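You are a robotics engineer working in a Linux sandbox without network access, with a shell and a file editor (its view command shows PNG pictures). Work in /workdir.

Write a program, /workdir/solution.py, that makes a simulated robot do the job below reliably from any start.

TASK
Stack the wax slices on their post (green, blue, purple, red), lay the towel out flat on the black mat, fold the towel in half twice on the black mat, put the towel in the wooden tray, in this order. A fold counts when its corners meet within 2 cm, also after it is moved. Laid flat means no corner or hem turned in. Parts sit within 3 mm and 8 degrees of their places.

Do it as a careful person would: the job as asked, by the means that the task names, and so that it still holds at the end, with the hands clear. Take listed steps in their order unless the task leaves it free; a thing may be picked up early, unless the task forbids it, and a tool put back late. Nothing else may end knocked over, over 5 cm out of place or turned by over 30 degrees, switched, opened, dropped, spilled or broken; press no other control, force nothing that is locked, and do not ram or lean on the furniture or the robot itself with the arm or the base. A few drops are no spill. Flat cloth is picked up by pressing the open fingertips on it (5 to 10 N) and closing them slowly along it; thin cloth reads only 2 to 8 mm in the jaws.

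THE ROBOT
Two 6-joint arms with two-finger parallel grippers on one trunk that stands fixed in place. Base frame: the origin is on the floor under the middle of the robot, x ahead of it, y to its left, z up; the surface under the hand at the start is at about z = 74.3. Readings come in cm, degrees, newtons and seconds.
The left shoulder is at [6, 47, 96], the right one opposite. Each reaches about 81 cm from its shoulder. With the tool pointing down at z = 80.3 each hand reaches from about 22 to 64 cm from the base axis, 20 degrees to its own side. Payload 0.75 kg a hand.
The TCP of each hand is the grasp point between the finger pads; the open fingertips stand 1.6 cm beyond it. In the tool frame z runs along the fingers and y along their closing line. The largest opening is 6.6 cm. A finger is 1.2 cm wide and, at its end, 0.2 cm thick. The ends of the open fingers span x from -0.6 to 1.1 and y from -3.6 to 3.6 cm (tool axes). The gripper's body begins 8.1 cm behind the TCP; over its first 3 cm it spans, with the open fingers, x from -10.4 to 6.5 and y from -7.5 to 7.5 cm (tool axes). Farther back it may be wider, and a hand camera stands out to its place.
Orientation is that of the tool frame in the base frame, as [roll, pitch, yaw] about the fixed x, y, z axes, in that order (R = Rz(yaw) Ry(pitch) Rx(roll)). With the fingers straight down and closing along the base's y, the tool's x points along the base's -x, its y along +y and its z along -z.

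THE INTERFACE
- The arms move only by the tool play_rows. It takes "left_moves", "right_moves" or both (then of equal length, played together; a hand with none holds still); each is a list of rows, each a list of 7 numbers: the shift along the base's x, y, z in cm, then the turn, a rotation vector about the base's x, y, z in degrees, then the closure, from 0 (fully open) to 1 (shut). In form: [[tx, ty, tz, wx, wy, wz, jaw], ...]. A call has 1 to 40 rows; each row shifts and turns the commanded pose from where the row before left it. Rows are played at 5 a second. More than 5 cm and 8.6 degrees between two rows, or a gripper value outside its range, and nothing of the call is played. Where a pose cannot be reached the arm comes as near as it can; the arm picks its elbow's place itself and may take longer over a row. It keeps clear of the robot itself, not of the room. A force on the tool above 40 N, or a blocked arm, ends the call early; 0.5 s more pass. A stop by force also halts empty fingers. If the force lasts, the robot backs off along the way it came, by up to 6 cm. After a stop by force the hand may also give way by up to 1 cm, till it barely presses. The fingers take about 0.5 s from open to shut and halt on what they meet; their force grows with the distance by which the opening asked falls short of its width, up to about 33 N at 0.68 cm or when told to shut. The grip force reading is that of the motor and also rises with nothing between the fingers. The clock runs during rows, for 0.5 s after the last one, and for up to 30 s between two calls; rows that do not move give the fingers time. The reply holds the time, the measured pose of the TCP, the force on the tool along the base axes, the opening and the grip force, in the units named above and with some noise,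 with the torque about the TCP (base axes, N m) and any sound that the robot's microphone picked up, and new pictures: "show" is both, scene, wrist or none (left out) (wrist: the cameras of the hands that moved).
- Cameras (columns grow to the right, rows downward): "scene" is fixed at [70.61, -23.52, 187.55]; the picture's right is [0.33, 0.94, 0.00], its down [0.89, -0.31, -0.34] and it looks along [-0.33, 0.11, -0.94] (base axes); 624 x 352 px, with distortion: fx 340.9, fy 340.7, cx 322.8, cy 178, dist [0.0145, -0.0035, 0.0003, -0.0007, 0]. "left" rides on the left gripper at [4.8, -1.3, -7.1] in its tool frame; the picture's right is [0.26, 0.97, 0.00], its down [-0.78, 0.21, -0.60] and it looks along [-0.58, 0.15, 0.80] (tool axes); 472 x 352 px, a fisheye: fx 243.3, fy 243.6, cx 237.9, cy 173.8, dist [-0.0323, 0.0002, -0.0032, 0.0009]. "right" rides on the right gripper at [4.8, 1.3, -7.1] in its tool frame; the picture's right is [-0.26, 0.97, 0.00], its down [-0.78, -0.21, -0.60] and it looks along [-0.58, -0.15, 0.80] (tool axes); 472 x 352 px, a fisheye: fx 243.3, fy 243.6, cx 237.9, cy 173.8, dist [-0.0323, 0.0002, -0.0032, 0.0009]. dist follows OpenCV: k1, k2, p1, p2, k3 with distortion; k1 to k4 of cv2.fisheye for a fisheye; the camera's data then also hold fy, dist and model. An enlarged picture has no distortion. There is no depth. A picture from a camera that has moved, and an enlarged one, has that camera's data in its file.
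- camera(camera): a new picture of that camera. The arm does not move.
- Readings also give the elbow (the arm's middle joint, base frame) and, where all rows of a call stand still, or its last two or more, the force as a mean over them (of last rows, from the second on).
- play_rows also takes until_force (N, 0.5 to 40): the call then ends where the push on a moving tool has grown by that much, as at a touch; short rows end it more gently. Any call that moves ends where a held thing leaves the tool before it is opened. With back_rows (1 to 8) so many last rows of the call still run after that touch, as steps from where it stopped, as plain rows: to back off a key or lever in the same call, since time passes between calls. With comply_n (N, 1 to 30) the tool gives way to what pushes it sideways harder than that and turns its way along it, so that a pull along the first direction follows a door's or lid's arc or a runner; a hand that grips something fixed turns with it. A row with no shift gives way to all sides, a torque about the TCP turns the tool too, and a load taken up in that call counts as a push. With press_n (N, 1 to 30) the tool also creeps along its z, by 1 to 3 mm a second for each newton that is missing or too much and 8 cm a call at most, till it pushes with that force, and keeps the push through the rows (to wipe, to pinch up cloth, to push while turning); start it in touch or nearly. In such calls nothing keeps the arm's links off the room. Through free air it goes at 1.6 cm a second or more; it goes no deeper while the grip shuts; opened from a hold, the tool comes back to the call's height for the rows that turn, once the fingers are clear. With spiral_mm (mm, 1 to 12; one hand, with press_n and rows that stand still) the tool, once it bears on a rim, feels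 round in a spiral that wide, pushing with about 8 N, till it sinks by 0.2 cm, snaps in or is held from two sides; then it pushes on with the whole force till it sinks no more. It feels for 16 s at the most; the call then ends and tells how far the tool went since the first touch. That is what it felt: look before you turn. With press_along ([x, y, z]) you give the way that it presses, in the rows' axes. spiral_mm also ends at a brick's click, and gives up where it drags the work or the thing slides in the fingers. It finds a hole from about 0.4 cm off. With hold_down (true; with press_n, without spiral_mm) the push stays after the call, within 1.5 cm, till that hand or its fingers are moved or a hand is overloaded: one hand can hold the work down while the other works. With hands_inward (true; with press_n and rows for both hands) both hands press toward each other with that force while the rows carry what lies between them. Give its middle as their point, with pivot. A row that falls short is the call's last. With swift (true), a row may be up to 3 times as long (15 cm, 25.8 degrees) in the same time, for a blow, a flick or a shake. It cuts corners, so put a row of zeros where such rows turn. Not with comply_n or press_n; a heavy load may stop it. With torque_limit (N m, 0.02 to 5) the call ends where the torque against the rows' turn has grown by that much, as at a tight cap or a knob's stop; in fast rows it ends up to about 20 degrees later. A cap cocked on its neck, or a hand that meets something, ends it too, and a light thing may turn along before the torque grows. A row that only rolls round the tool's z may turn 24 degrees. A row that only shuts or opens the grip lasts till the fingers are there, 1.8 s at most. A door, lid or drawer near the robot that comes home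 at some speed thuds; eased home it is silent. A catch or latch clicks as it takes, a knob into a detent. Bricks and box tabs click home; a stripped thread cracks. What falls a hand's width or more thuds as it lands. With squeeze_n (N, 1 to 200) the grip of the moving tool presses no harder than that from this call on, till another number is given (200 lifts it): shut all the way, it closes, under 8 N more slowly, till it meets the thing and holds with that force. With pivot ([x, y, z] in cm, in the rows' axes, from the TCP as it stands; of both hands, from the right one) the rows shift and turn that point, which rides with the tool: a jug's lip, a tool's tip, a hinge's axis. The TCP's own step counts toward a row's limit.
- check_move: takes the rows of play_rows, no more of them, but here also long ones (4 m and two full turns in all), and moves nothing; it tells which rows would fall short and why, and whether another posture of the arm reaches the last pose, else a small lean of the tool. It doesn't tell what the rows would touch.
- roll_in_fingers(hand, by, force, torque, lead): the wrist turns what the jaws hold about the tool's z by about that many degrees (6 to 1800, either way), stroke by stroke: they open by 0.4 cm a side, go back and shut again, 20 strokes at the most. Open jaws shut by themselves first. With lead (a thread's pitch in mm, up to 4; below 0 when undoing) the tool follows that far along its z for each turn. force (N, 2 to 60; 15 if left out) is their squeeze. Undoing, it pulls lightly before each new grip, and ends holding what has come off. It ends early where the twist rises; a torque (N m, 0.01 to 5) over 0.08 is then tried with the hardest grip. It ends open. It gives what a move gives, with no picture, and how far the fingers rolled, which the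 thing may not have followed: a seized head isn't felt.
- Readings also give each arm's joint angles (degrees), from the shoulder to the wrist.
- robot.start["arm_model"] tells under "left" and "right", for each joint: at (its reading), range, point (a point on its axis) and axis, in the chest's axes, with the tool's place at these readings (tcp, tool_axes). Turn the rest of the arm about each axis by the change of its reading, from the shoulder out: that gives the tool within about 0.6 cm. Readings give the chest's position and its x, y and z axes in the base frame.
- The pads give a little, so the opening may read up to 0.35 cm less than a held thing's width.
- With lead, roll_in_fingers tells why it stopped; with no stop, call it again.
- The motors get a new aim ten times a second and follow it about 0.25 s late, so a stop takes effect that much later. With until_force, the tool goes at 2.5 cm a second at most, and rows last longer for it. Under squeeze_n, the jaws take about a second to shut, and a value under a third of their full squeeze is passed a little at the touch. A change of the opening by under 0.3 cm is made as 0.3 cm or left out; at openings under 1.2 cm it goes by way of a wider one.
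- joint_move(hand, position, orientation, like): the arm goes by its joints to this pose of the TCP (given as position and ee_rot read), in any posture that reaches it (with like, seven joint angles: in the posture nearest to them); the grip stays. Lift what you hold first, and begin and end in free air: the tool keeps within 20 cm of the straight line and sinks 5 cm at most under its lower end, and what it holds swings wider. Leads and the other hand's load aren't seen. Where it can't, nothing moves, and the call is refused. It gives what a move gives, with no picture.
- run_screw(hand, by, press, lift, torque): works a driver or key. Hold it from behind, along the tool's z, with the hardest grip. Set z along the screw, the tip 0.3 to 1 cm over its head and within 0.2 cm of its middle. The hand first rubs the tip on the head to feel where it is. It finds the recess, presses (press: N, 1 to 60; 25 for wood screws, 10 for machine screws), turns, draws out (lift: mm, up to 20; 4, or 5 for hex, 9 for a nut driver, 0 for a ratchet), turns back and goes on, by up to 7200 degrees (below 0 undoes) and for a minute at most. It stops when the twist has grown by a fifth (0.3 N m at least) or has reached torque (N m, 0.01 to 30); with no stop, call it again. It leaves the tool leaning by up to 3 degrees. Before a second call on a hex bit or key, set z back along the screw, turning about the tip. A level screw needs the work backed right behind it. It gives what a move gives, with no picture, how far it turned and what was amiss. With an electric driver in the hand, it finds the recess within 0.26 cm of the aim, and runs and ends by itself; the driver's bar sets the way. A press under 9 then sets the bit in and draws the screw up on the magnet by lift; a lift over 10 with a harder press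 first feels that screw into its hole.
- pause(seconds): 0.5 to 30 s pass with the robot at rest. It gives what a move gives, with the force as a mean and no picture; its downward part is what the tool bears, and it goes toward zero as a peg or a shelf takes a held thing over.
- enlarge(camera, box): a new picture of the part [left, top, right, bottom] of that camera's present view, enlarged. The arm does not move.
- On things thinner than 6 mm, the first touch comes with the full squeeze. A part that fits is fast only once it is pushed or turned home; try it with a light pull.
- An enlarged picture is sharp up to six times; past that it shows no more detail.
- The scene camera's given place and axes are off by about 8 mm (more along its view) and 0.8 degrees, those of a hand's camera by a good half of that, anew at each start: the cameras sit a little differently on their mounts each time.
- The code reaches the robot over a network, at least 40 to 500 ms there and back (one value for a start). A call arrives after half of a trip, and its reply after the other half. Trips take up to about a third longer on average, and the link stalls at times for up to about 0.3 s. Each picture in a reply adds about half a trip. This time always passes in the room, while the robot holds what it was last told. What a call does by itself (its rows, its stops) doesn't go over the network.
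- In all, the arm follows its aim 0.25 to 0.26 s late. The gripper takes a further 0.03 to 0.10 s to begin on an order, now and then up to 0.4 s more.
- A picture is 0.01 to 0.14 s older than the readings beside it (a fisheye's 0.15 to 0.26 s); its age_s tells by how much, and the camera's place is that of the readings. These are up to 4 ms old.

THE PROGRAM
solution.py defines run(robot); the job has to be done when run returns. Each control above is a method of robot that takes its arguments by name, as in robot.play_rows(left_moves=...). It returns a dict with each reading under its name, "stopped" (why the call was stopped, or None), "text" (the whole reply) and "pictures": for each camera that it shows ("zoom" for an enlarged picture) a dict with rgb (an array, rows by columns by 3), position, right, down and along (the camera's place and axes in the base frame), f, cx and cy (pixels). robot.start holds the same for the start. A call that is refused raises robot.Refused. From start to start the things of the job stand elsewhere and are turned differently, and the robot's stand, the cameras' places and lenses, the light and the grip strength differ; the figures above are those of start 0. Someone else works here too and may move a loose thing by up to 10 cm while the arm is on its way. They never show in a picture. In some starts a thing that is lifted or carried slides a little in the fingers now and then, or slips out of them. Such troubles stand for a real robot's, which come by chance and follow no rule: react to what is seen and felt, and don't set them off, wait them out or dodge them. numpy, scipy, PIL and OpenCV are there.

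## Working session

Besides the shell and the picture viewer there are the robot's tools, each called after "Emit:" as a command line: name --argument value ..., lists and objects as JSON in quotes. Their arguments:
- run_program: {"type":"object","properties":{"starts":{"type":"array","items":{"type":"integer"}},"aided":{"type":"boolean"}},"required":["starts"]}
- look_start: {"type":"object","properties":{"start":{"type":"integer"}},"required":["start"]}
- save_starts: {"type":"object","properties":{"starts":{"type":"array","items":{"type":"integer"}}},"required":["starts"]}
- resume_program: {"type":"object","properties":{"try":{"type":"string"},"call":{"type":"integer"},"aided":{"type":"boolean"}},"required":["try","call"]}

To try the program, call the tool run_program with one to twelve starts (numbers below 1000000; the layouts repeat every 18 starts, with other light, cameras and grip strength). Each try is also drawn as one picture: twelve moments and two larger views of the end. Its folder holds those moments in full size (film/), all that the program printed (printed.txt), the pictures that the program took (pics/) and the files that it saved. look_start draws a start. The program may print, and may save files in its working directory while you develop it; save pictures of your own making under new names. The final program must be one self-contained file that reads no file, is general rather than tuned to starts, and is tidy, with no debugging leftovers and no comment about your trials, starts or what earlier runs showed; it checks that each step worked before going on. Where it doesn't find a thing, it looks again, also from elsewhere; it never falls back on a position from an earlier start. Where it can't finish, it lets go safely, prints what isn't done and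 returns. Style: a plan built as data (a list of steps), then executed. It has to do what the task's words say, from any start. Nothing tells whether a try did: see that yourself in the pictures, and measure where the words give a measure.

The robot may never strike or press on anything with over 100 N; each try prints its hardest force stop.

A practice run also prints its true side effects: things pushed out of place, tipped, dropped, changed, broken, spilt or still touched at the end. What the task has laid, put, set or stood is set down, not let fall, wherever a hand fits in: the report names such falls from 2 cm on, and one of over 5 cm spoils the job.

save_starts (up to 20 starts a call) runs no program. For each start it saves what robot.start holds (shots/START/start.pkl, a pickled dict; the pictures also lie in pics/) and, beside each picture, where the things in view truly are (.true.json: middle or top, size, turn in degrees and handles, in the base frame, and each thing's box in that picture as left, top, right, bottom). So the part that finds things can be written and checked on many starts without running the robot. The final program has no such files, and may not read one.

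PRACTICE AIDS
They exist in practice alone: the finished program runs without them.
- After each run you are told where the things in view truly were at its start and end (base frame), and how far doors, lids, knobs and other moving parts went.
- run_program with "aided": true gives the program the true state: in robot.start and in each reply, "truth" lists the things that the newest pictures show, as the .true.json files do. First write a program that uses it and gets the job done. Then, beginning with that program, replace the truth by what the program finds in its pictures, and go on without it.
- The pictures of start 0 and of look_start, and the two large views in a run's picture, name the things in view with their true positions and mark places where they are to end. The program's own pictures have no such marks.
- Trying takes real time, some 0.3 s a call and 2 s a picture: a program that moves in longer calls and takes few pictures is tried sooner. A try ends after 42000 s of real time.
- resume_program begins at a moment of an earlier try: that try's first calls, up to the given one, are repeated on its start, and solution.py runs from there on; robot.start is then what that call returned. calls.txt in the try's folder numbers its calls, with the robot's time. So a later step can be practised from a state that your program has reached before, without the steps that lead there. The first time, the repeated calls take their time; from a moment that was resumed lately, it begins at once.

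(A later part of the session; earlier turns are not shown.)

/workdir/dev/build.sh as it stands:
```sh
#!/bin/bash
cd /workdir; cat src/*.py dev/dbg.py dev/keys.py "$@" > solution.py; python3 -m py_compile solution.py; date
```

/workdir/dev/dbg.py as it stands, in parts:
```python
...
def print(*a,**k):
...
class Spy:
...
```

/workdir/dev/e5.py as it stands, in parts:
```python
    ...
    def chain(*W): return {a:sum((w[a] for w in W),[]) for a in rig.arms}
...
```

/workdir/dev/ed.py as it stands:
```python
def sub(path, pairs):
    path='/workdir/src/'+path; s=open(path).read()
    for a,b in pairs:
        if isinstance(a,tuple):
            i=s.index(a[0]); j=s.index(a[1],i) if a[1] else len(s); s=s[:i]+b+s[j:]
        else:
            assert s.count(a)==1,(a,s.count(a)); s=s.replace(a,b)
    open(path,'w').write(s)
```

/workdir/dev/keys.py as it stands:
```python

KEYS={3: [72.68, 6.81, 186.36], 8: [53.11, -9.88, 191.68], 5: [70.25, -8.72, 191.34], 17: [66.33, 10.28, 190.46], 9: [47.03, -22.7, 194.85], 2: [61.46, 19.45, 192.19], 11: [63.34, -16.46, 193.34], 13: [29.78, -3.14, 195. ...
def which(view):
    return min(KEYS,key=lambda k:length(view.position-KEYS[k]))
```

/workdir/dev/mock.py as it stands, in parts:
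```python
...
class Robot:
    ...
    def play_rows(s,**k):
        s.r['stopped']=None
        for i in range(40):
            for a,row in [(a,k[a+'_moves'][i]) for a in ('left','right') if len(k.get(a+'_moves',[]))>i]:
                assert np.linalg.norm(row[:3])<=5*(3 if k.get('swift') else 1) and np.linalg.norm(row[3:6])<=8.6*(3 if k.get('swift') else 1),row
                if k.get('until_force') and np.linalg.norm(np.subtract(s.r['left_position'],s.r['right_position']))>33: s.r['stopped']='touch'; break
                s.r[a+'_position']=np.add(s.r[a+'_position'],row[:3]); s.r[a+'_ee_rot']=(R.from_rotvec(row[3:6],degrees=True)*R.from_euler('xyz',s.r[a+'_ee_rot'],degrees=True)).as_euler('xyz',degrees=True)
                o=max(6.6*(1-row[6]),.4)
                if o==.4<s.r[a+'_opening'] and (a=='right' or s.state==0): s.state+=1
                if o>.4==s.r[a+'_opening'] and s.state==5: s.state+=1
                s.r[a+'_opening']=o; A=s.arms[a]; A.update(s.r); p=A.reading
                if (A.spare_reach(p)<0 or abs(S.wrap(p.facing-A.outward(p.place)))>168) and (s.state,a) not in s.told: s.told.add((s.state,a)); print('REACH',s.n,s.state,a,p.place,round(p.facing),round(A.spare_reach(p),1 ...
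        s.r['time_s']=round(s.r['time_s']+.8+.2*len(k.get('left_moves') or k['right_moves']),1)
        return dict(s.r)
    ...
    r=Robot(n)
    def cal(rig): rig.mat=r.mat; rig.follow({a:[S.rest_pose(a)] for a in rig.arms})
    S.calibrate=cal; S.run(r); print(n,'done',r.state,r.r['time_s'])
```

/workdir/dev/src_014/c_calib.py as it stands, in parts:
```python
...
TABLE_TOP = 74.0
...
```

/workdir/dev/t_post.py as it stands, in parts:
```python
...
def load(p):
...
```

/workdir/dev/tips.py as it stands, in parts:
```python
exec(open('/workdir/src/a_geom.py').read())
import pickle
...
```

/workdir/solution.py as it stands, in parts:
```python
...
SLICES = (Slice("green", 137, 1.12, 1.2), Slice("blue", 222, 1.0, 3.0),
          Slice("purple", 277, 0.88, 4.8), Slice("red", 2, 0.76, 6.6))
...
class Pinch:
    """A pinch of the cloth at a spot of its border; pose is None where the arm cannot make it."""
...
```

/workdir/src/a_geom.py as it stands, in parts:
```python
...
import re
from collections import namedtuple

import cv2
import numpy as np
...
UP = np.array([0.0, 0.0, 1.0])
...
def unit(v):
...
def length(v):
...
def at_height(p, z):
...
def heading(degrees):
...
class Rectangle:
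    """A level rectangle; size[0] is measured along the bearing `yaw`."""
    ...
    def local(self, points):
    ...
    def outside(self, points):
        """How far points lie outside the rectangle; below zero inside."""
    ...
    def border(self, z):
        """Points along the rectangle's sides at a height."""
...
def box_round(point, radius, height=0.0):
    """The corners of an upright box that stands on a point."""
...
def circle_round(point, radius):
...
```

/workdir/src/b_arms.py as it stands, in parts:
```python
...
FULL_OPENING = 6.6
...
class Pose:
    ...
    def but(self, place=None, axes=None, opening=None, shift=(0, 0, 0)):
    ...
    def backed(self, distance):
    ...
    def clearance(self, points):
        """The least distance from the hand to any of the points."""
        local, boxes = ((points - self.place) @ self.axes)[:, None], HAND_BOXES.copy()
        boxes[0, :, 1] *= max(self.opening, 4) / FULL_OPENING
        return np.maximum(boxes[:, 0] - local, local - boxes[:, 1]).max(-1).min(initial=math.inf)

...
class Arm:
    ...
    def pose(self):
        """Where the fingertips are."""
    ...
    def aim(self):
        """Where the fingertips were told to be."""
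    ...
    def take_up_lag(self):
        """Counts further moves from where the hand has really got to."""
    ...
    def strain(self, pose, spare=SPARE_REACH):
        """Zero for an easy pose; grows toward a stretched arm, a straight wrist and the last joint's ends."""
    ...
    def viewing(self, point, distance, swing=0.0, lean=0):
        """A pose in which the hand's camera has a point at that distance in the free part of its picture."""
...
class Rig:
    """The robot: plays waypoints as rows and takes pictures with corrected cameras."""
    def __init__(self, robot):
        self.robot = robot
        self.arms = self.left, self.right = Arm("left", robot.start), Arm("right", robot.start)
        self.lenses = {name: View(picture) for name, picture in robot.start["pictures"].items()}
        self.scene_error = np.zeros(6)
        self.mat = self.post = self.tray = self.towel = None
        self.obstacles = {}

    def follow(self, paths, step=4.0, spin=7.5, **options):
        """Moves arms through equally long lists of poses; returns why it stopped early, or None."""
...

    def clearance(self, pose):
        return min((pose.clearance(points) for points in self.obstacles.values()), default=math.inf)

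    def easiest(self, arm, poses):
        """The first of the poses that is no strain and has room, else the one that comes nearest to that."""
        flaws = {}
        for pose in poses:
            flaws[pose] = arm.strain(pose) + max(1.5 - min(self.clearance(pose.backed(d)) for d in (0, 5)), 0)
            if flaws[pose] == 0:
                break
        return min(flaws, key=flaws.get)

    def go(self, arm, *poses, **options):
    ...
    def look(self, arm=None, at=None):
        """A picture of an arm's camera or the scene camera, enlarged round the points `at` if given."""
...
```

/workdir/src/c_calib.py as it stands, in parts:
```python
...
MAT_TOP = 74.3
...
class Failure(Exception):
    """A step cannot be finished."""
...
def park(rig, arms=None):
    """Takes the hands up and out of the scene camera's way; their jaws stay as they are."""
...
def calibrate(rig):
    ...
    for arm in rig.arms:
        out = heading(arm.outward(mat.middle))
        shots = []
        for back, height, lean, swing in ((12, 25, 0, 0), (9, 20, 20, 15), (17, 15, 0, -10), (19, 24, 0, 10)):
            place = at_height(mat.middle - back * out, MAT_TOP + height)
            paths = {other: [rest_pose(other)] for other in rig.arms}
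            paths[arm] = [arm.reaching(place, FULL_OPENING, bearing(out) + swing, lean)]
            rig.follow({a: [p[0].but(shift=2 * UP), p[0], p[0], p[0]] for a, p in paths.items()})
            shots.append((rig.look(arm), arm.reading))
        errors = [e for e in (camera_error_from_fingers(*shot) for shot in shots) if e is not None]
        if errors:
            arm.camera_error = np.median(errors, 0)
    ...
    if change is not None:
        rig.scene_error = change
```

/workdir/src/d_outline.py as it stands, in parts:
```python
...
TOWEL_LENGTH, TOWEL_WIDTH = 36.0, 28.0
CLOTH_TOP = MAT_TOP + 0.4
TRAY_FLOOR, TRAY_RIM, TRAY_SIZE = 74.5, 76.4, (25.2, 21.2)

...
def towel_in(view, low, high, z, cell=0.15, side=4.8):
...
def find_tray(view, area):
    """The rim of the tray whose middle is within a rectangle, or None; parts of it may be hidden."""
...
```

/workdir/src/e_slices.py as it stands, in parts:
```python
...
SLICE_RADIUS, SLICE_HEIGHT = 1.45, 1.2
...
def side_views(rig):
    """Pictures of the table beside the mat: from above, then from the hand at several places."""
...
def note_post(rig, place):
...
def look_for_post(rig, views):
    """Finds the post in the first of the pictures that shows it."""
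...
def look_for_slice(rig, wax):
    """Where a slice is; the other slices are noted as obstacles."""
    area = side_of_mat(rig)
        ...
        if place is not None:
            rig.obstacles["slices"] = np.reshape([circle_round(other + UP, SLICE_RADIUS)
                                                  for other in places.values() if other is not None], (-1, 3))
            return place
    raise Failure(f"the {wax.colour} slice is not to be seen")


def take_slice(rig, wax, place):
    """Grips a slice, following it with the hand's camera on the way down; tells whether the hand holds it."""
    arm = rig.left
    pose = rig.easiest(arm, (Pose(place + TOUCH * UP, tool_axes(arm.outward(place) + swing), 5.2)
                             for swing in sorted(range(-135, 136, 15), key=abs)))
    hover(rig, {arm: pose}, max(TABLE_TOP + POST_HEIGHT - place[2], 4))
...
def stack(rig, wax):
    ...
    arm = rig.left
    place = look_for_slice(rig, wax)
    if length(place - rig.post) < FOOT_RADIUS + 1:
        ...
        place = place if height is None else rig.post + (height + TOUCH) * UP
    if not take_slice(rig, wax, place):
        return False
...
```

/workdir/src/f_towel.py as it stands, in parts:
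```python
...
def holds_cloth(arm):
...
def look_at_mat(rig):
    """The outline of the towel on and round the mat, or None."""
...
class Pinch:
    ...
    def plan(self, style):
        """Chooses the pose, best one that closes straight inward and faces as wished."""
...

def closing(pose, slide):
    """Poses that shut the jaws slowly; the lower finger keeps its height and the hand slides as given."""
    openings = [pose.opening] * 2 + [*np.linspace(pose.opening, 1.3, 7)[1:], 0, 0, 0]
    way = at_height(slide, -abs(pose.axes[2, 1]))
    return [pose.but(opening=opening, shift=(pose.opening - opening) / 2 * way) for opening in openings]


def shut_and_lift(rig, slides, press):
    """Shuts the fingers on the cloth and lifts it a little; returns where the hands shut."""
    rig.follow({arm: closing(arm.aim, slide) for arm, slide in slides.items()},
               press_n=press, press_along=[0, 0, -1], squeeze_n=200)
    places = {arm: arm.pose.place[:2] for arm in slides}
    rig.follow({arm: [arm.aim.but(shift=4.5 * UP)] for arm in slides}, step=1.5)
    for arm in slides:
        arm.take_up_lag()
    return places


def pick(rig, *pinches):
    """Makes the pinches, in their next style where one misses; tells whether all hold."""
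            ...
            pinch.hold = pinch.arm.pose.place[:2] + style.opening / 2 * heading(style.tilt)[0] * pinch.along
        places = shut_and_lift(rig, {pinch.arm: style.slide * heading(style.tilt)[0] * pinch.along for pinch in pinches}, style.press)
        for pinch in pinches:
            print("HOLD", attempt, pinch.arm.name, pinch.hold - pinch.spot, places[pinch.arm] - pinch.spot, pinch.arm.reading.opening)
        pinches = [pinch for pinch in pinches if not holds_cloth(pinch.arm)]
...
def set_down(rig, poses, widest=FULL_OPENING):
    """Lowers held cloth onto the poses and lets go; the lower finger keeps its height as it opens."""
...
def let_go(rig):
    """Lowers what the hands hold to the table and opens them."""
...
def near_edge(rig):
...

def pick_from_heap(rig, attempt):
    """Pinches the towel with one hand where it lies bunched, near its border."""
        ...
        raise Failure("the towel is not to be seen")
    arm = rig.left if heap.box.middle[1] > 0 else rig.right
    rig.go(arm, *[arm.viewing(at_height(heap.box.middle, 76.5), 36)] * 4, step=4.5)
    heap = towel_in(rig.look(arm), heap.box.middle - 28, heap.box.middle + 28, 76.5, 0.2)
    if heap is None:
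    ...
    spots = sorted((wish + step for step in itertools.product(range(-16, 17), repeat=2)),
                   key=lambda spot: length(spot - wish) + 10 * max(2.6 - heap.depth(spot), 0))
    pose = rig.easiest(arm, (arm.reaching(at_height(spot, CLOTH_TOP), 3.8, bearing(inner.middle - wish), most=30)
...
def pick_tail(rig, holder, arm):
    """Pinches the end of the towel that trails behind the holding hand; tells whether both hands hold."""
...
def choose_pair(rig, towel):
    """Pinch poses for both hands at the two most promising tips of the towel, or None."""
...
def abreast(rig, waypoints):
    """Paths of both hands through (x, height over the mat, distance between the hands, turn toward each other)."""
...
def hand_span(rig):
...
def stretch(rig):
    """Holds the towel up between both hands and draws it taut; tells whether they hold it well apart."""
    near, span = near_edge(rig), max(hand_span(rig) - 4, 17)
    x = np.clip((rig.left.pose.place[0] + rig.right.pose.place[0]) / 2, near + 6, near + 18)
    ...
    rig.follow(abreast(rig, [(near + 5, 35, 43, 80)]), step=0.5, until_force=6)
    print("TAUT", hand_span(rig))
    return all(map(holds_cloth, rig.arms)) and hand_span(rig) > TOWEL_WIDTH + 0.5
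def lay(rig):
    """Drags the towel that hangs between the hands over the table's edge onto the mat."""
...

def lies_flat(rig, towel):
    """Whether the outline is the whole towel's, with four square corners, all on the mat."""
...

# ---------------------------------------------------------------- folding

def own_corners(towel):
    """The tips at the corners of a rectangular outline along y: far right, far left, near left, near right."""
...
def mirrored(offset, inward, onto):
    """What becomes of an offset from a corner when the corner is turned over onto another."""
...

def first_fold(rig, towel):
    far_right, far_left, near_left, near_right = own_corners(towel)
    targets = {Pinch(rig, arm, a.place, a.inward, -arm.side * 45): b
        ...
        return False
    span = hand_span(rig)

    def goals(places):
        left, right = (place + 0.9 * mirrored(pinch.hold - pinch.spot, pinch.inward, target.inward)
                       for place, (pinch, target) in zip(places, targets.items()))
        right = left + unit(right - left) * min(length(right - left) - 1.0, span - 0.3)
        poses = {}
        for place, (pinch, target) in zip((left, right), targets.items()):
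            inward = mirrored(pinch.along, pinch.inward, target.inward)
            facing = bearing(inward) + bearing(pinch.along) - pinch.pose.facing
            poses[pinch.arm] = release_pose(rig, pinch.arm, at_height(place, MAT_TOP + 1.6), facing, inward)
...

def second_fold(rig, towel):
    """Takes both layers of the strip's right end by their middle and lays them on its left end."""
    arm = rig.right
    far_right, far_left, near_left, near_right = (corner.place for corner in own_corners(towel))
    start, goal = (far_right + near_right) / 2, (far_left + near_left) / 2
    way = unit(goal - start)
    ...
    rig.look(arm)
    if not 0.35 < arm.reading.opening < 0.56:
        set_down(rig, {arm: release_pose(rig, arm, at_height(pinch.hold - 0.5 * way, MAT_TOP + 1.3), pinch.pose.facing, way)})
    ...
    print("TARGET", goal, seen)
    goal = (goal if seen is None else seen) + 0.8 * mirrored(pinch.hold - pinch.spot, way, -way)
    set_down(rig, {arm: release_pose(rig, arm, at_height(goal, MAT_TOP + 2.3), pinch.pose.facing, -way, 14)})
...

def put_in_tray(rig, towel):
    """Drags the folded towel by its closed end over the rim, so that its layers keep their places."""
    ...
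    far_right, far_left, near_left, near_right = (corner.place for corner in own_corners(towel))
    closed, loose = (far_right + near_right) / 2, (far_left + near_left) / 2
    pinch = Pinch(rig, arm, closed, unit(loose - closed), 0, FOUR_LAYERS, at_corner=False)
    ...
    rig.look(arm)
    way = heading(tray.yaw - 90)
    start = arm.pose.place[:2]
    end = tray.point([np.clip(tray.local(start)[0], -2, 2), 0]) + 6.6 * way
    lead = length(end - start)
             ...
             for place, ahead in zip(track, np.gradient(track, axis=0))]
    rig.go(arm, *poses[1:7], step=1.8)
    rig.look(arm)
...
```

```bash
cd /workdir/dev; python3 - <<'EOF'
from ed import sub
sub('f_towel.py',[
(("def closing(","def pick(rig"),'''def closing(pose, slide):
    """Poses that shut the jaws; the lower finger keeps its height and the hand slides as given."""
    way = pose.opening / 2 * at_height(slide, -abs(pose.axes[2, 1]))
    return [pose, pose] + [pose.but(opening=0, shift=part * way) for part in (0.3, 0.6, 0.85, 1, 1)]


def shut_and_lift(rig, slides, press):
    """Shuts the fingers on the cloth and lifts it a little."""
    rig.follow({arm: closing(arm.aim, slide) for arm, slide in slides.items()},
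               press_n=press, press_along=[0, 0, -1], squeeze_n=30)
    rig.follow({arm: [arm.aim.but(shift=4.5 * UP)] for arm in slides}, step=1.5, squeeze_n=200)
    for arm in slides:
        arm.take_up_lag()


'''),
('''        places = shut_and_lift(rig, {pinch.arm: style.slide * heading(style.tilt)[0] * pinch.along for pinch in pinches}, style.press)
''','''        slide = style.slide * heading(style.tilt)[0]
        shut_and_lift(rig, {pinch.arm: slide * pinch.along for pinch in pinches}, style.press)
'''),
("pinch.hold - pinch.spot, places[pinch.arm] - pinch.spot, ","pinch.hold - pinch.spot, pinch.along, "),
(("def pick_from_heap(","    arm = rig.left if heap"),'''def look_for_heap(rig):
    """The outline of the towel anywhere on the table: from above, else from the hands."""
    park(rig)
    views = (rig.look(arm) for arm in (None, *rig.arms))
    heap = next(filter(None, (towel_in(view, (10, -70), (100, 90), HEAP_TOP, 0.4)
                              for view in itertools.chain(views, side_views(rig)))), None)
    if heap is None:
        raise Failure("the towel is not to be seen")
    return heap


def pick_from_heap(rig, attempt):
    """Pinches the towel's top layer with one hand, near its border."""
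    heap = look_for_heap(rig)
'''),
("at_height(heap.box.middle, 76.5), 36)","at_height(heap.box.middle, HEAP_TOP), 36)"),
("heap.box.middle + 28, 76.5, 0.2)","heap.box.middle + 28, HEAP_TOP, 0.2)"),
("2.6 - heap.depth","1.5 - heap.depth"),
(("    near, span = near_edge(rig), max(hand_span(rig) - 4, 17)","    print(\"TAUT\""),'''    near, span = near_edge(rig), max(hand_span(rig) - 1, 20)
    x = np.clip((rig.left.pose.place[0] + rig.right.pose.place[0]) / 2, near + 6, near + 18)
    paths = abreast(rig, [(x, 30, span - 4, 80), *[(near + 5, 35, span - slack, 80) for slack in (4, 3, 2, 1, 0)]])
    if rig.follow({arm: [arm.aim.but(shift=5 * UP), *path] for arm, path in paths.items()}):
        return False
    for _ in range(2):
        rig.follow(abreast(rig, [(near + 5, 35, 43, 80)]), step=0.5, until_force=6)
        print("PULL", span, hand_span(rig))
        if not TOWEL_WIDTH - 1 < hand_span(rig) < TOWEL_LENGTH - 4.5:
            break
'''),
(("def lies_flat(","# ---------------------------------------------------------------- folding"),'''def lies_flat(rig):
    """Whether the whole towel is seen, with four square corners, all on the mat."""
    park(rig)
    towel = rig.towel = look_at_mat(rig)
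    if towel:
        print("FLAT?", towel.box.size, round(towel.box.yaw), round(towel.area), [(*c.place.round(1).tolist(), c.square) for c in towel.corners])
    return bool(towel and sum(corner.square for corner in towel.corners) == 4 and abs(towel.box.yaw) > 75
                and towel.area > 0.95 * TOWEL_LENGTH * TOWEL_WIDTH and rig.mat.outside(towel.points).max() < 0)


def lay_flat(rig):
    """Takes the towel up by ever better tips and lays it down again till it lies flat."""
    better, pairs_left, heap_picks = rig.left, 0, itertools.count()
    for _ in range(24):
        holding = [arm for arm in rig.arms if holds_cloth(arm)]
        if len(holding) == 2:
            if stretch(rig):
                lay(rig)
            elif all(map(holds_cloth, rig.arms)):
                other = rig.other(better)
                rig.go(other, *[other.aim.but(opening=FULL_OPENING)] * 3)
        elif holding:
            better, pairs_left = rig.other(holding[0]), 4
            if not pick_tail(rig, holding[0], better):
                let_go(rig)
        elif lies_flat(rig):
            return True
        else:
            spread = rig.towel and rig.towel.area > 400 and rig.mat.outside(rig.towel.box.middle) < 0
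            pair = spread and pairs_left and choose_pair(rig, rig.towel)
            pairs_left = pairs_left - 1 if pair and pick(rig, *pair) else 0
            if not pair:
                pick_from_heap(rig, next(heap_picks))
    return False


'''),
('''        left, right = (place + 0.9 * mirrored(pinch.hold - pinch.spot, pinch.inward, target.inward)
                       for place, (pinch, target) in zip(places, targets.items()))
        right = left + unit(right - left) * min(length(right - left) - 1.0, span - 0.3)
        poses = {}
        for place, (pinch, target) in zip((left, right), targets.items()):
''','''        poses = {}
        for place, lead, (pinch, target) in zip(places, FIRST_FOLD_LEADS, targets.items()):
            place = place + lead + 0.9 * mirrored(pinch.hold - pinch.spot, pinch.inward, target.inward)
'''),
("    span = hand_span(rig)\n\n    def goals","\n    def goals"),
("def first_fold(rig, towel):\n    far_right, far_left, near_left, near_right = own_corners(towel)",
 'def first_fold(rig):\n    """Lays the far corners on the near ones."""\n    far_right, far_left, near_left, near_right = own_corners(rig.towel)'),
("def own_corners(towel):",'''# Where the hands let go, from where the corners would meet at once: the cloth draws back a little,
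# and the inner layer of the second fold comes out longer than the outer one.
FIRST_FOLD_LEADS = np.array([[-1.1, 0.8], [-0.4, 1.4]])
SECOND_FOLD_LEAD = np.array([0.2, 2.2])


def own_corners(towel):'''),
("def second_fold(rig, towel):","def second_fold(rig):"),
('''own_corners(towel))
    start, goal''','''own_corners(rig.towel))
    start, goal'''),
("    rig.look(arm)\n    if not 0.35","    if not 0.35"),
("goal = (goal if seen is None else seen) + 0.8","goal = (goal if seen is None else seen) + SECOND_FOLD_LEAD + 0.8"),
(("def put_in_tray(","    closed, loose ="),'''def is_folded(rig, size):
    """Whether the towel lies on the mat as a rectangle of a size, its long side along y."""
    park(rig)
    towel = rig.towel = look_at_mat(rig)
    if towel:
        print("FOLDED?", size, towel.box.size, round(towel.box.yaw), round(towel.area), len(towel.corners))
    return bool(towel and len(towel.corners) >= 4 and np.abs(towel.box.size - size).max() < 3.5
                and towel.area > 0.8 * np.prod(towel.box.size) and rig.mat.outside(towel.points).max() < 0)


# ---------------------------------------------------------------- into the tray

def look_for_tray(rig, closely=False):
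    """Finds the tray from above; with the hand's camera if that fails or a close look is asked for."""
    arm, area = rig.right, Rectangle(rig.mat.middle + [-3, -38], (44, 32), 0)
    park(rig)
    tray = find_tray(rig.look(), area)
    if closely or tray is None:
        area = area if tray is None else Rectangle(tray.middle, (5, 5), 0)
        rig.go(arm, *[arm.viewing(at_height(area.middle, TRAY_RIM), 36)] * 4)
        tray = find_tray(rig.look(arm), area) or tray
    if tray is None:
        raise Failure("the wooden tray is not to be seen")
    print("TRAY", tray.middle, tray.size, tray.yaw)
    rig.tray, rig.obstacles["tray"] = tray, tray.border(TRAY_RIM)


def put_in_tray(rig):
    """Drags the folded towel by its closed end over the rim, so that its layers keep their places."""
    look_for_tray(rig, closely=True)
    arm, tray = rig.right, rig.tray
    far_right, far_left, near_left, near_right = (corner.place for corner in own_corners(rig.towel))
'''),
("    rig.look(arm)\n    way = heading","    way = heading"),
("+ 6.6 * way","+ (tray.size[1] / 2 - 4) * way"),
(("    rig.go(arm, *poses[1:7]",None),'''    rig.go(arm, *poses[1:], step=1.8)
    set_down(rig, {arm: poses[-1].but(place=at_height(end, TRAY_FLOOR + 1.6))}, 4.6)
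    return True


def is_in_tray(rig):
    look_for_tray(rig)
    tray = rig.tray
    view = rig.look(at=box_round(at_height(tray.middle, TRAY_RIM), 19))
    towel = rig.towel = towel_in(view, tray.middle - 22, tray.middle + 22, TRAY_FLOOR + 1)
    if towel:
        print("INTRAY?", towel.box.size, round(towel.area), tray.outside(towel.points).max(), tray.local(towel.box.middle))
    return bool(towel and towel.area > 150 and tray.outside(towel.points).max() < 3)
''')])
sub('d_outline.py',[("CLOTH_TOP = MAT_TOP + 0.4\n","CLOTH_TOP, HEAP_TOP = MAT_TOP + 0.4, MAT_TOP + 2.2\n")])
open('/workdir/src/g_plan.py','w').write('''

# ---------------------------------------------------------------- the plan

def survey(rig):
    """Finds the things that the hands have to keep clear of."""
    look_for_tray(rig)
    look_for_post(rig, side_views(rig))
    heap = look_for_heap(rig).box
    rig.tub = Rectangle(heap.middle, heap.size + 1.5, heap.yaw)
    return True


# `do` and `check` tell whether they worked, `release` frees the hands if not. A step that `builds_on`
# the one before is tried again only while the check of that one still holds; else the plan goes back.
Step = namedtuple("Step", "name do check release tries builds_on", defaults=[False])

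PLAN = [
    Step("find the black mat", calibrate, lambda rig: rig.mat is not None, let_go, 2),
    Step("find the tray, the post and the towel", survey, lambda rig: rig.post is not None, let_go, 2),
    *[Step(f"stack the {wax.colour} slice", partial(stack, wax=wax), partial(is_stacked, wax=wax), put_slice_aside, 6)
      for wax in SLICES],
    Step("lay the towel out flat", lay_flat, lies_flat, let_go, 3),
    Step("fold the towel once", first_fold, partial(is_folded, size=(TOWEL_LENGTH, TOWEL_WIDTH / 2)), let_go, 6, True),
    Step("fold the towel again", second_fold, partial(is_folded, size=(TOWEL_LENGTH / 2, TOWEL_WIDTH / 2)), let_go, 6, True),
    Step("put the towel in the tray", put_in_tray, is_in_tray, let_go, 4, True),
]


def attempt(rig, *actions):
    """Whether all the actions work, one after the other."""
    try:
        return all(action(rig) for action in actions)
    except (Failure, rig.robot.Refused) as trouble:
        print(trouble)
        return False


def execute(rig, plan):
    """Works through a plan; returns the steps that are left undone."""
    index, tries = 0, [step.tries for step in plan]
    while index < len(plan) and tries[index]:
        step = plan[index]
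        tries[index] -= 1
        if attempt(rig, step.do, step.check):
            index += 1
            continue
        attempt(rig, step.release)
        while plan[index].builds_on and not attempt(rig, plan[index - 1].check):
            index -= 1
    return plan[index:]


def run(robot):
    rig = Rig(robot)
    undone = execute(rig, PLAN)
    attempt(rig, park)
    print("Not done: " + ", ".join(step.name for step in undone) if undone else "All steps are done.")
''')
sub('a_geom.py',[("from collections import namedtuple\n","from collections import namedtuple\nfrom functools import partial\n")])
sub('c_calib.py',[("        rig.scene_error = change\n","        rig.scene_error = change\n    return len({arm for arm, _, _ in sightings}) == 2\n")])
sub('b_arms.py',[("self.mat = self.post = self.tray","self.mat = self.post = self.tub = self.tray")])
EOF
grep -n "tub" /workdir/src/*.py
```

```text
/workdir/src/b_arms.py:233:        self.mat = self.post = self.tub = self.tray = self.towel = None
/workdir/src/g_plan.py:10:    rig.tub = Rectangle(heap.middle, heap.size + 1.5, heap.yaw)
```

```bash
cd /workdir/dev; python3 - <<'EOF'
from ed import sub
sub('g_plan.py',[("rig.tub = Rectangle(heap.middle, heap.size + 1.5, heap.yaw)","rig.tub_rim = Rectangle(heap.middle, heap.size + 1.5, heap.yaw).border(TUB_RIM)")])
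sub('d_outline.py',[("CLOTH_TOP, HEAP_TOP = MAT_TOP + 0.4, MAT_TOP + 2.2","CLOTH_TOP, HEAP_TOP, TUB_RIM = MAT_TOP + 0.4, MAT_TOP + 2.2, TABLE_TOP + 5")])
sub('b_arms.py',[("self.tub =","self.tub_rim ="),
('''    def clearance(self, pose):
        return min((pose.clearance(points) for points in self.obstacles.values()), default=math.inf)

    def easiest(self, arm, poses):''','''    def clearance(self, pose, *more_obstacles):
        return min(map(pose.clearance, (*self.obstacles.values(), *more_obstacles)), default=math.inf)

    def easiest(self, arm, poses, *more_obstacles):'''),
("""            flaws[pose] = arm.strain(pose) + max(1.5 - min(self.clearance(pose.backed(d)) for d in (0, 5)), 0)
""","""            room = min(self.clearance(pose.backed(distance), *more_obstacles) for distance in (0, 5))
            flaws[pose] = arm.strain(pose) + max(1.5 - room, 0)
"""),(".min(initial=math.inf)",".min()")])
sub('e_slices.py',[(('''            rig.obstacles["slices"]''','''    raise Failure(f"the {wax'''),'''            return place, [circle_round(other + UP, SLICE_RADIUS) for other in places.values() if other is not None]
'''),("Where a slice is; the other slices are noted as obstacles.","Where a slice is, and the rims of those that come after it."),
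("def take_slice(rig, wax, place):","def take_slice(rig, wax, place, neighbours):"),
("range(-135, 136, 15), key=abs)))","range(-135, 136, 15), key=abs)), rig.tub_rim, *neighbours)"),
("    place = look_for_slice(rig, wax)","    place, neighbours = look_for_slice(rig, wax)"),
("if not take_slice(rig, wax, place):","if not take_slice(rig, wax, place, neighbours):")])
EOF
cat > e12.py <<'EOF'
# the whole plan, with the true offsets logged after each step, and inspection pictures
def corners(): return np.array(TRUTH['towel']['own_corners'])
ABCD=[0,1,2,3]
def inspect(rig,spots):
    for swing,lean,d in ((-28,20,30),(28,20,30)):
        rig.follow({a:[a.viewing(at_height(p,75.3),d,swing,lean)]*3 for a,p in spots.items()},step=4.5)
        for a,p in spots.items(): rig.look(a,at=box_round(at_height(p,74.3),6,2.7))
def told(step):
    def do(rig):
        print('STEP',step.name); ok=step.do(rig); print('DID',step.name,ok); return ok
    def check(rig):
        ok=step.check(rig); print('CHECK',step.name,ok)
        if 'slice' in step.name and 'rings' in TRUTH:
            p=np.array(TRUTH['stepped ring post']['centre'])-[0,0,4.72]; print('RINGS',[np.array(o['centre'])-p for o in TRUTH['rings']],p)
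        if 'towel' not in TRUTH: return ok
        c=corners()
        if 'flat' in step.name and ok:
            o=np.argsort(c[:,0]); A,D=sorted(o[:2],key=lambda j:-c[j,1]); B,C=sorted(o[2:],key=lambda j:-c[j,1]); ABCD[:]=A,B,C,D; print('ABCD',*ABCD); print('LAID',c[ABCD].tolist(),TRUTH['towel']['lies_open'])
        if step.name.startswith(('fold','put')):
            A,B,C,D=c[ABCD]
            print('OFFSETS',step.name.replace(' ','_'),'B-A',B-A,'C-D',C-D,'D-A',D-A,'max %.1f'%max(length((p-q)[:2]) for p in c for q in c))
            if ok and INSPECT: inspect(rig,{rig.left:A,rig.right:D} if 'once' in step.name else {(rig.left if A[1]>0 else rig.right):A}); park(rig)
        return ok
    return step._replace(do=do,check=check)
INSPECT=True
PLAN=[told(s) for s in PLAN]
_run=run
def run(robot): _run(Spy(robot))
EOF
cat > nocloth.py <<'EOF'
PLAN=[s for s in PLAN if 'slice' not in s.name]
def look_for_post(rig,v): note_post(rig,rig.mat.middle+[-15,35])
EOF
./build.sh dev/e12.py dev/nocloth.py; sed -i 's/for a in rig.arms})$/for a in rig.arms}); return True/' mock.py; python3 -W ignore mock.py 0 16; grep -v "^  #" /tmp/mock/log.txt | cut -c1-200 | tail -50
```

```text
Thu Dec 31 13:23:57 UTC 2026
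STEP find the black mat
DID find the black mat True
CHECK find the black mat True
STEP find the tray, the post and the towel
TRAY [ 49.26 -45.76] [25.2 21.2] -7.5
DID find the tray, the post and the towel True
CHECK find the tray, the post and the towel True
STEP lay the towel out flat
CORRECT right [ 37.26 -19.49] [ 35.66 -18.96]
HOLD 0 right [1.52 2.46] [0.52 0.86] 0.4
PULL 33.15236965620218 34.59331015162928
TAUT 34.59331015162928
FLAT? [39.13 20.79] -89 418 [(55.2, -26.9, False), (55.0, 12.5, False), (34.1, -2.6, True)]
CORRECT left [34.11 -2.6 ] [32.93 -2.56]
CORRECT right [ 55.19 -26.89] [ 53.88 -24.95]
HOLD 0 left [ 2.88 -0.35] [ 0.99 -0.12] 0.4
HOLD 0 right [-1.23  2.61] [-0.52  0.85] 0.4
PULL 25.06758153575361 34.5020408390733
TAUT 34.5020408390733
FLAT? [35.35 27.97] -90 979 [(29.4, -25.3, True), (57.3, -24.9, True), (57.0, 10.1, True), (29.2, 10.0, True)]
DID lay the towel out flat True
FLAT? [35.35 27.97] -90 979 [(29.4, -25.3, True), (57.3, -24.9, True), (57.0, 10.1, True), (29.2, 10.0, True)]
CHECK lay the towel out flat True
ABCD 3 2 1 0Traceback (most recent call last):
  File "/workdir/dev/mock.py", line 44, in <module>
    S.calibrate=cal; S.run(r); print(n,'done',r.state,r.r['time_s'])
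                     ~~~~~^^^
  File "/workdir/solution.py", line 1577, in run
    def run(robot): _run(Spy(robot))
                    ~~~~^^^^^^^^^^^^
  File "/workdir/solution.py", line 1498, in run
    undone = execute(rig, PLAN)
  File "/workdir/solution.py", line 1487, in execute
    if attempt(rig, step.do, step.check):
       ~~~~~~~^^^^^^^^^^^^^^^^^^^^^^^^^^
  File "/workdir/solution.py", line 1475, in attempt
    return all(action(rig) for action in actions)
  File "/workdir/solution.py", line 1475, in <genexpr>
    return all(action(rig) for action in actions)
               ~~~~~~^^^^^
  File "/workdir/solution.py", line 1567, in check
    o=np.argsort(c[:,0]); A,D=sorted(o[:2],key=lambda j:-c[j,1]); B,C=sorted(o[2:],key=lambda j:-c[j,1]); ABCD[:]=A,B,C,D; print('ABCD',*ABCD); print('LAID',c[ABCD].tolist(),TRUTH['towel']['lies_open'])
                                                                                                                                                                              ~~~~~~~~~~~~~~^^^^^^^^^^^^^
KeyError: 'lies_open'
```

```bash
cd /workdir/dev; sed -i "s/TRUTH\['towel'\]\['lies_open'\]/TRUTH['towel'].get('lies_open')/" e12.py
./build.sh dev/e12.py dev/nocloth.py; python3 -W ignore mock.py 0 16; grep -v "^  #" /tmp/mock/log.txt | cut -c1-170 | grep -E "STEP|CHECK|DID|done|FOLDED" | head -24
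cat > noring.py <<'EOF'
PLAN=PLAN[:4]
def find_post(v,a): return at_height(a.middle+[-5,-8],74)
def find_slice(v,w,a,level=74): return at_height(a.middle+[0,SLICES.index(w)],74)
def fit_slice(v,w,r): return r
def fit_post(v,r): return r
def holds_slice(a): return a.command.opening==0
EOF
sed -i "s/if k.get('until_force') and np/if k.get('until_force')==6 and np/" mock.py
./build.sh dev/e12.py dev/noring.py; python3 -W ignore mock.py 0; cut -c1-130 /tmp/mock/log.txt | tail -36
```

```text
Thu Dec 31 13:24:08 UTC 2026
0 done 3 167.6
16 done 6 250.8
STEP find the black mat
DID find the black mat True
CHECK find the black mat True
STEP find the tray, the post and the towel
DID find the tray, the post and the towel True
CHECK find the tray, the post and the towel True
STEP lay the towel out flat
DID lay the towel out flat True
CHECK lay the towel out flat True
STEP fold the towel once
DID fold the towel once False
CHECK lay the towel out flat True
STEP fold the towel once
DID fold the towel once False
CHECK lay the towel out flat True
STEP fold the towel once
DID fold the towel once False
CHECK lay the towel out flat True
STEP fold the towel once
DID fold the towel once False
CHECK lay the towel out flat True
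STEP fold the towel once
DID fold the towel once False
CHECK lay the towel out flat True
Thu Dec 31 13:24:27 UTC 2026
0 done 1 81.4
  #53 view 27 left [[36.5, -19.2, 74.6], [42.5, -17.2, 74.6], [48.5, 7.8, 74.6], [35.5, -12.2, 74.6]]  
PRE blue 2.4 [42.06 34.74 74.  ] [42.05 34.74 76.69]
  #54 t=60.0 rt=3 l n=2 at [42.05 34.74 75.29] f=-20 l=0 err [ 0.  0.  0. -0. -0. -0.] F [ 0.3  0.6 -0.6] op 5.2 gf 0.1  
  #55 view 28 left [[36.5, -19.2, 74.6], [42.5, -17.2, 74.6], [48.5, 7.8, 74.6], [35.5, -12.2, 74.6]]  
PRE blue 1.0 [42.06 34.74 74.  ] [42.05 34.74 75.29]
  #56 t=61.2 rt=3 l n=2 at [42.05 34.74 74.29] f=-20 l=0 err [ 0.  0.  0. -0. -0.  0.] F [ 0.3  0.6 -0.6] op 5.2 gf 0.1  
  #57 view 29 left [[36.5, -19.2, 74.6], [42.5, -17.2, 74.6], [48.5, 7.8, 74.6], [35.5, -12.2, 74.6]]  
PRE blue 0 [42.06 34.74 74.  ] [42.05 34.74 74.29]
  #58 t=62.4 rt=3 l n=2 at [42.05 34.74 74.29] f=-20 l=0 err [ 0.  0.  0. -0.  0.  0.] F [ 0.3  0.6 -0.6] op 0.4 gf 0.1 {'squeeze_
  #59 t=65.4 rt=3 l n=11 at [37.06 24.74 87.49] f=-36 l=0 err [ 0.  0.  0. -0.  0.  0.] F [ 0.3  0.6 -0.6] op 0.4 gf 0.1  
  #60 view 30 left [[36.5, -19.2, 74.6], [42.5, -17.2, 74.6], [48.5, 7.8, 74.6], [35.5, -12.2, 74.6]]  
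SEE blue [37.06 24.74 87.19] [37.06 24.74 74.  ] [-0.    0.   13.19]
  #61 t=66.8 rt=3 l n=3 at [37.06 24.74 84.89] f=-36 l=0 err [ 0.  0.  0. -0.  0. -0.] F [ 0.3  0.6 -0.6] op 0.4 gf 0.1  
  #62 view 31 left [[36.5, -19.2, 74.6], [42.5, -17.2, 74.6], [48.5, 7.8, 74.6], [35.5, -12.2, 74.6]]  
SEE blue [37.06 24.74 84.59] [37.06 24.74 74.  ] [-0.    0.   10.59]
  #63 t=68.8 rt=3 l n=6 at [37.06 24.74 82.68] f=-36 l=0 err [ 0.  0. -0. -0.  0.  0.] F [ 0.3  0.6 -0.6] op 0.4 gf 0.1 {'until_fo
  #64 view 32 left [[36.5, -19.2, 74.6], [42.5, -17.2, 74.6], [48.5, 7.8, 74.6], [35.5, -12.2, 74.6]]  
SEE blue [37.06 24.74 82.38] [37.06 24.74 74.  ] [-0.    0.    8.38]
  #65 t=70.8 rt=3 l n=6 at [37.05 24.74 80.48] f=-36 l=0 err [ 0.  0.  0.  0. -0. -0.] F [ 0.3  0.6 -0.6] op 0.4 gf 0.1 {'until_fo
  #66 view 33 left [[36.5, -19.2, 74.6], [42.5, -17.2, 74.6], [48.5, 7.8, 74.6], [35.5, -12.2, 74.6]]  
SEE blue [37.05 24.74 80.18] [37.06 24.74 74.  ] [-0.    0.    6.18]
  #67 t=72.8 rt=3 l n=6 at [37.05 24.74 78.27] f=-36 l=0 err [ 0.  0.  0.  0. -0.  0.] F [ 0.3  0.6 -0.6] op 0.4 gf 0.1 {'until_fo
  #68 view 34 left [[36.5, -19.2, 74.6], [42.5, -17.2, 74.6], [48.5, 7.8, 74.6], [35.5, -12.2, 74.6]]  
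SEE blue [37.05 24.74 77.97] [37.06 24.74 74.  ] [-0.    0.    3.97]
  #69 t=74.4 rt=3 l n=4 at [37.05 24.74 77.09] f=-36 l=0 err [ 0.  0.  0. -0. -0.  0.] F [ 0.3  0.6 -0.6] op 0.4 gf 0.1 {'until_fo
  #70 view 35 left [[36.5, -19.2, 74.6], [42.5, -17.2, 74.6], [48.5, 7.8, 74.6], [35.5, -12.2, 74.6]]  
SEE blue [37.05 24.74 76.79] [37.06 24.74 74.  ] [-0.    0.    2.79]
  #71 t=76.8 rt=3 l n=8 at [37.05 24.74 86.99] f=-36 l=0 err [ 0.  0.  0. -0. -0.  0.] F [ 0.3  0.6 -0.6] op 4.6 gf 0.1  
DID stack the blue slice True
  #72 t=78.4 rt=3 l n=4 at [35.1  26.14 86.99] f=-36 l=12 err [ 0.  0.  0. -0.  0. -0.] F [ 0.3  0.6 -0.6] op 6.6 gf 0.1  
  #73 view 36 left [[36.5, -19.2, 74.6], [42.5, -17.2, 74.6], [48.5, 7.8, 74.6], [35.5, -12.2, 74.6]]  
SEAT blue 3.3 [0.  0.  3.3]
CHECK stack the blue slice True
RINGS [array([ 9.8 , -0.2 ,  0.62]), array([9.2 , 9.6 , 0.62]), array([13.2 , 17.  ,  0.62]), array([ 1.1 , 15.9 ,  0.62])] [26.9 
  #74 t=81.4 rt=3 l n=11 at [ 28.99  61.   100.01] f=31 l=0 err [ 0.  0. -0. -0. -0. -0.] F [ 0.3  0.6 -0.6] op 6.6 gf 0.1  
All steps are done.
```

```bash
cd /workdir/dev; ./build.sh dev/e12.py dev/nocloth.py; python3 -W ignore mock.py 0; grep -A8 -m1 "STEP fold" /tmp/mock/log.txt | cut -c1-200; cat > /tmp/t.py <<'EOF'
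import sys,pickle,os; os.chdir('/tmp/mock'); sys.path.insert(0,'/workdir')
from solution import *
import builtins
class R: start=pickle.load(open('/workdir/shots/0/start.pkl','rb'))
rig=Rig(R)
for arm,spot,inw in ((rig.left,[57,10.1],225),(rig.right,[57.3,-24.9],135)):
    p=Pinch(rig,arm,np.array(spot),heading(inw),-arm.side*45); builtins.print(p.pose.place,p.pose.facing,[p.pose.backed(d).clearance(Rectangle([49.26,-45.76],TRAY_SIZE,-7.5).border(TRAY_RIM)) for d in (0,4,8)])
EOF
python3 /tmp/t.py
```

```text
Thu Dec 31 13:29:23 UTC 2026
0 done 3 167.6
STEP fold the towel once
  #62 t=117.6 rt=4 l n=16 at [54.85 11.89 82.33] f=-45 l=21 err [ 0. -0.  0. -0. -0. -0.] F [ 0.3  0.6 -0.6] op 4.0 gf 0.1  
  #62 t=117.6 rt=4 r n=16 at [ 56.93 -24.95  82.79] f=46 l=5 err [ 0.  0.  0.  0. -0.  0.] F [-0.3 -1.1 -0.2] op 4.0 gf 0.0  
  #63 view 22 left [[28.5, -25.0, 74.6], [56.5, -25.0, 74.6], [56.5, 10.6, 74.6], [28.5, 10.6, 74.6]]  
CORRECT left [56.96 10.14] [57.47  8.73]
  #64 view 23 right [[28.5, -25.0, 74.6], [56.5, -25.0, 74.6], [56.5, 10.6, 74.6], [28.5, 10.6, 74.6]]  
CORRECT right [ 57.26 -24.89] None
DID fold the towel once False
  #65 t=118.8 rt=4 l n=2 at [54.85 11.89 82.31] f=-45 l=21 err [ 0. -0.  0. -0. -0.  0.] F [ 0.3  0.6 -0.6] op 6.6 gf 0.1  
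[56.36  9.46 74.85] -45.000000000000036 [np.float64(23.06011203407607), np.float64(24.333646340836676), np.float64(27.116330012359064)]
[ 56.66 -24.26  74.85] 45.0 [np.float64(4.510171791093828), np.float64(5.568302700140096), np.float64(6.990643566449186)]
```

```bash
cd /workdir/dev; ./build.sh dev/e12.py; cp -r ../src src_015
```

```text
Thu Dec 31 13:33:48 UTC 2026
```

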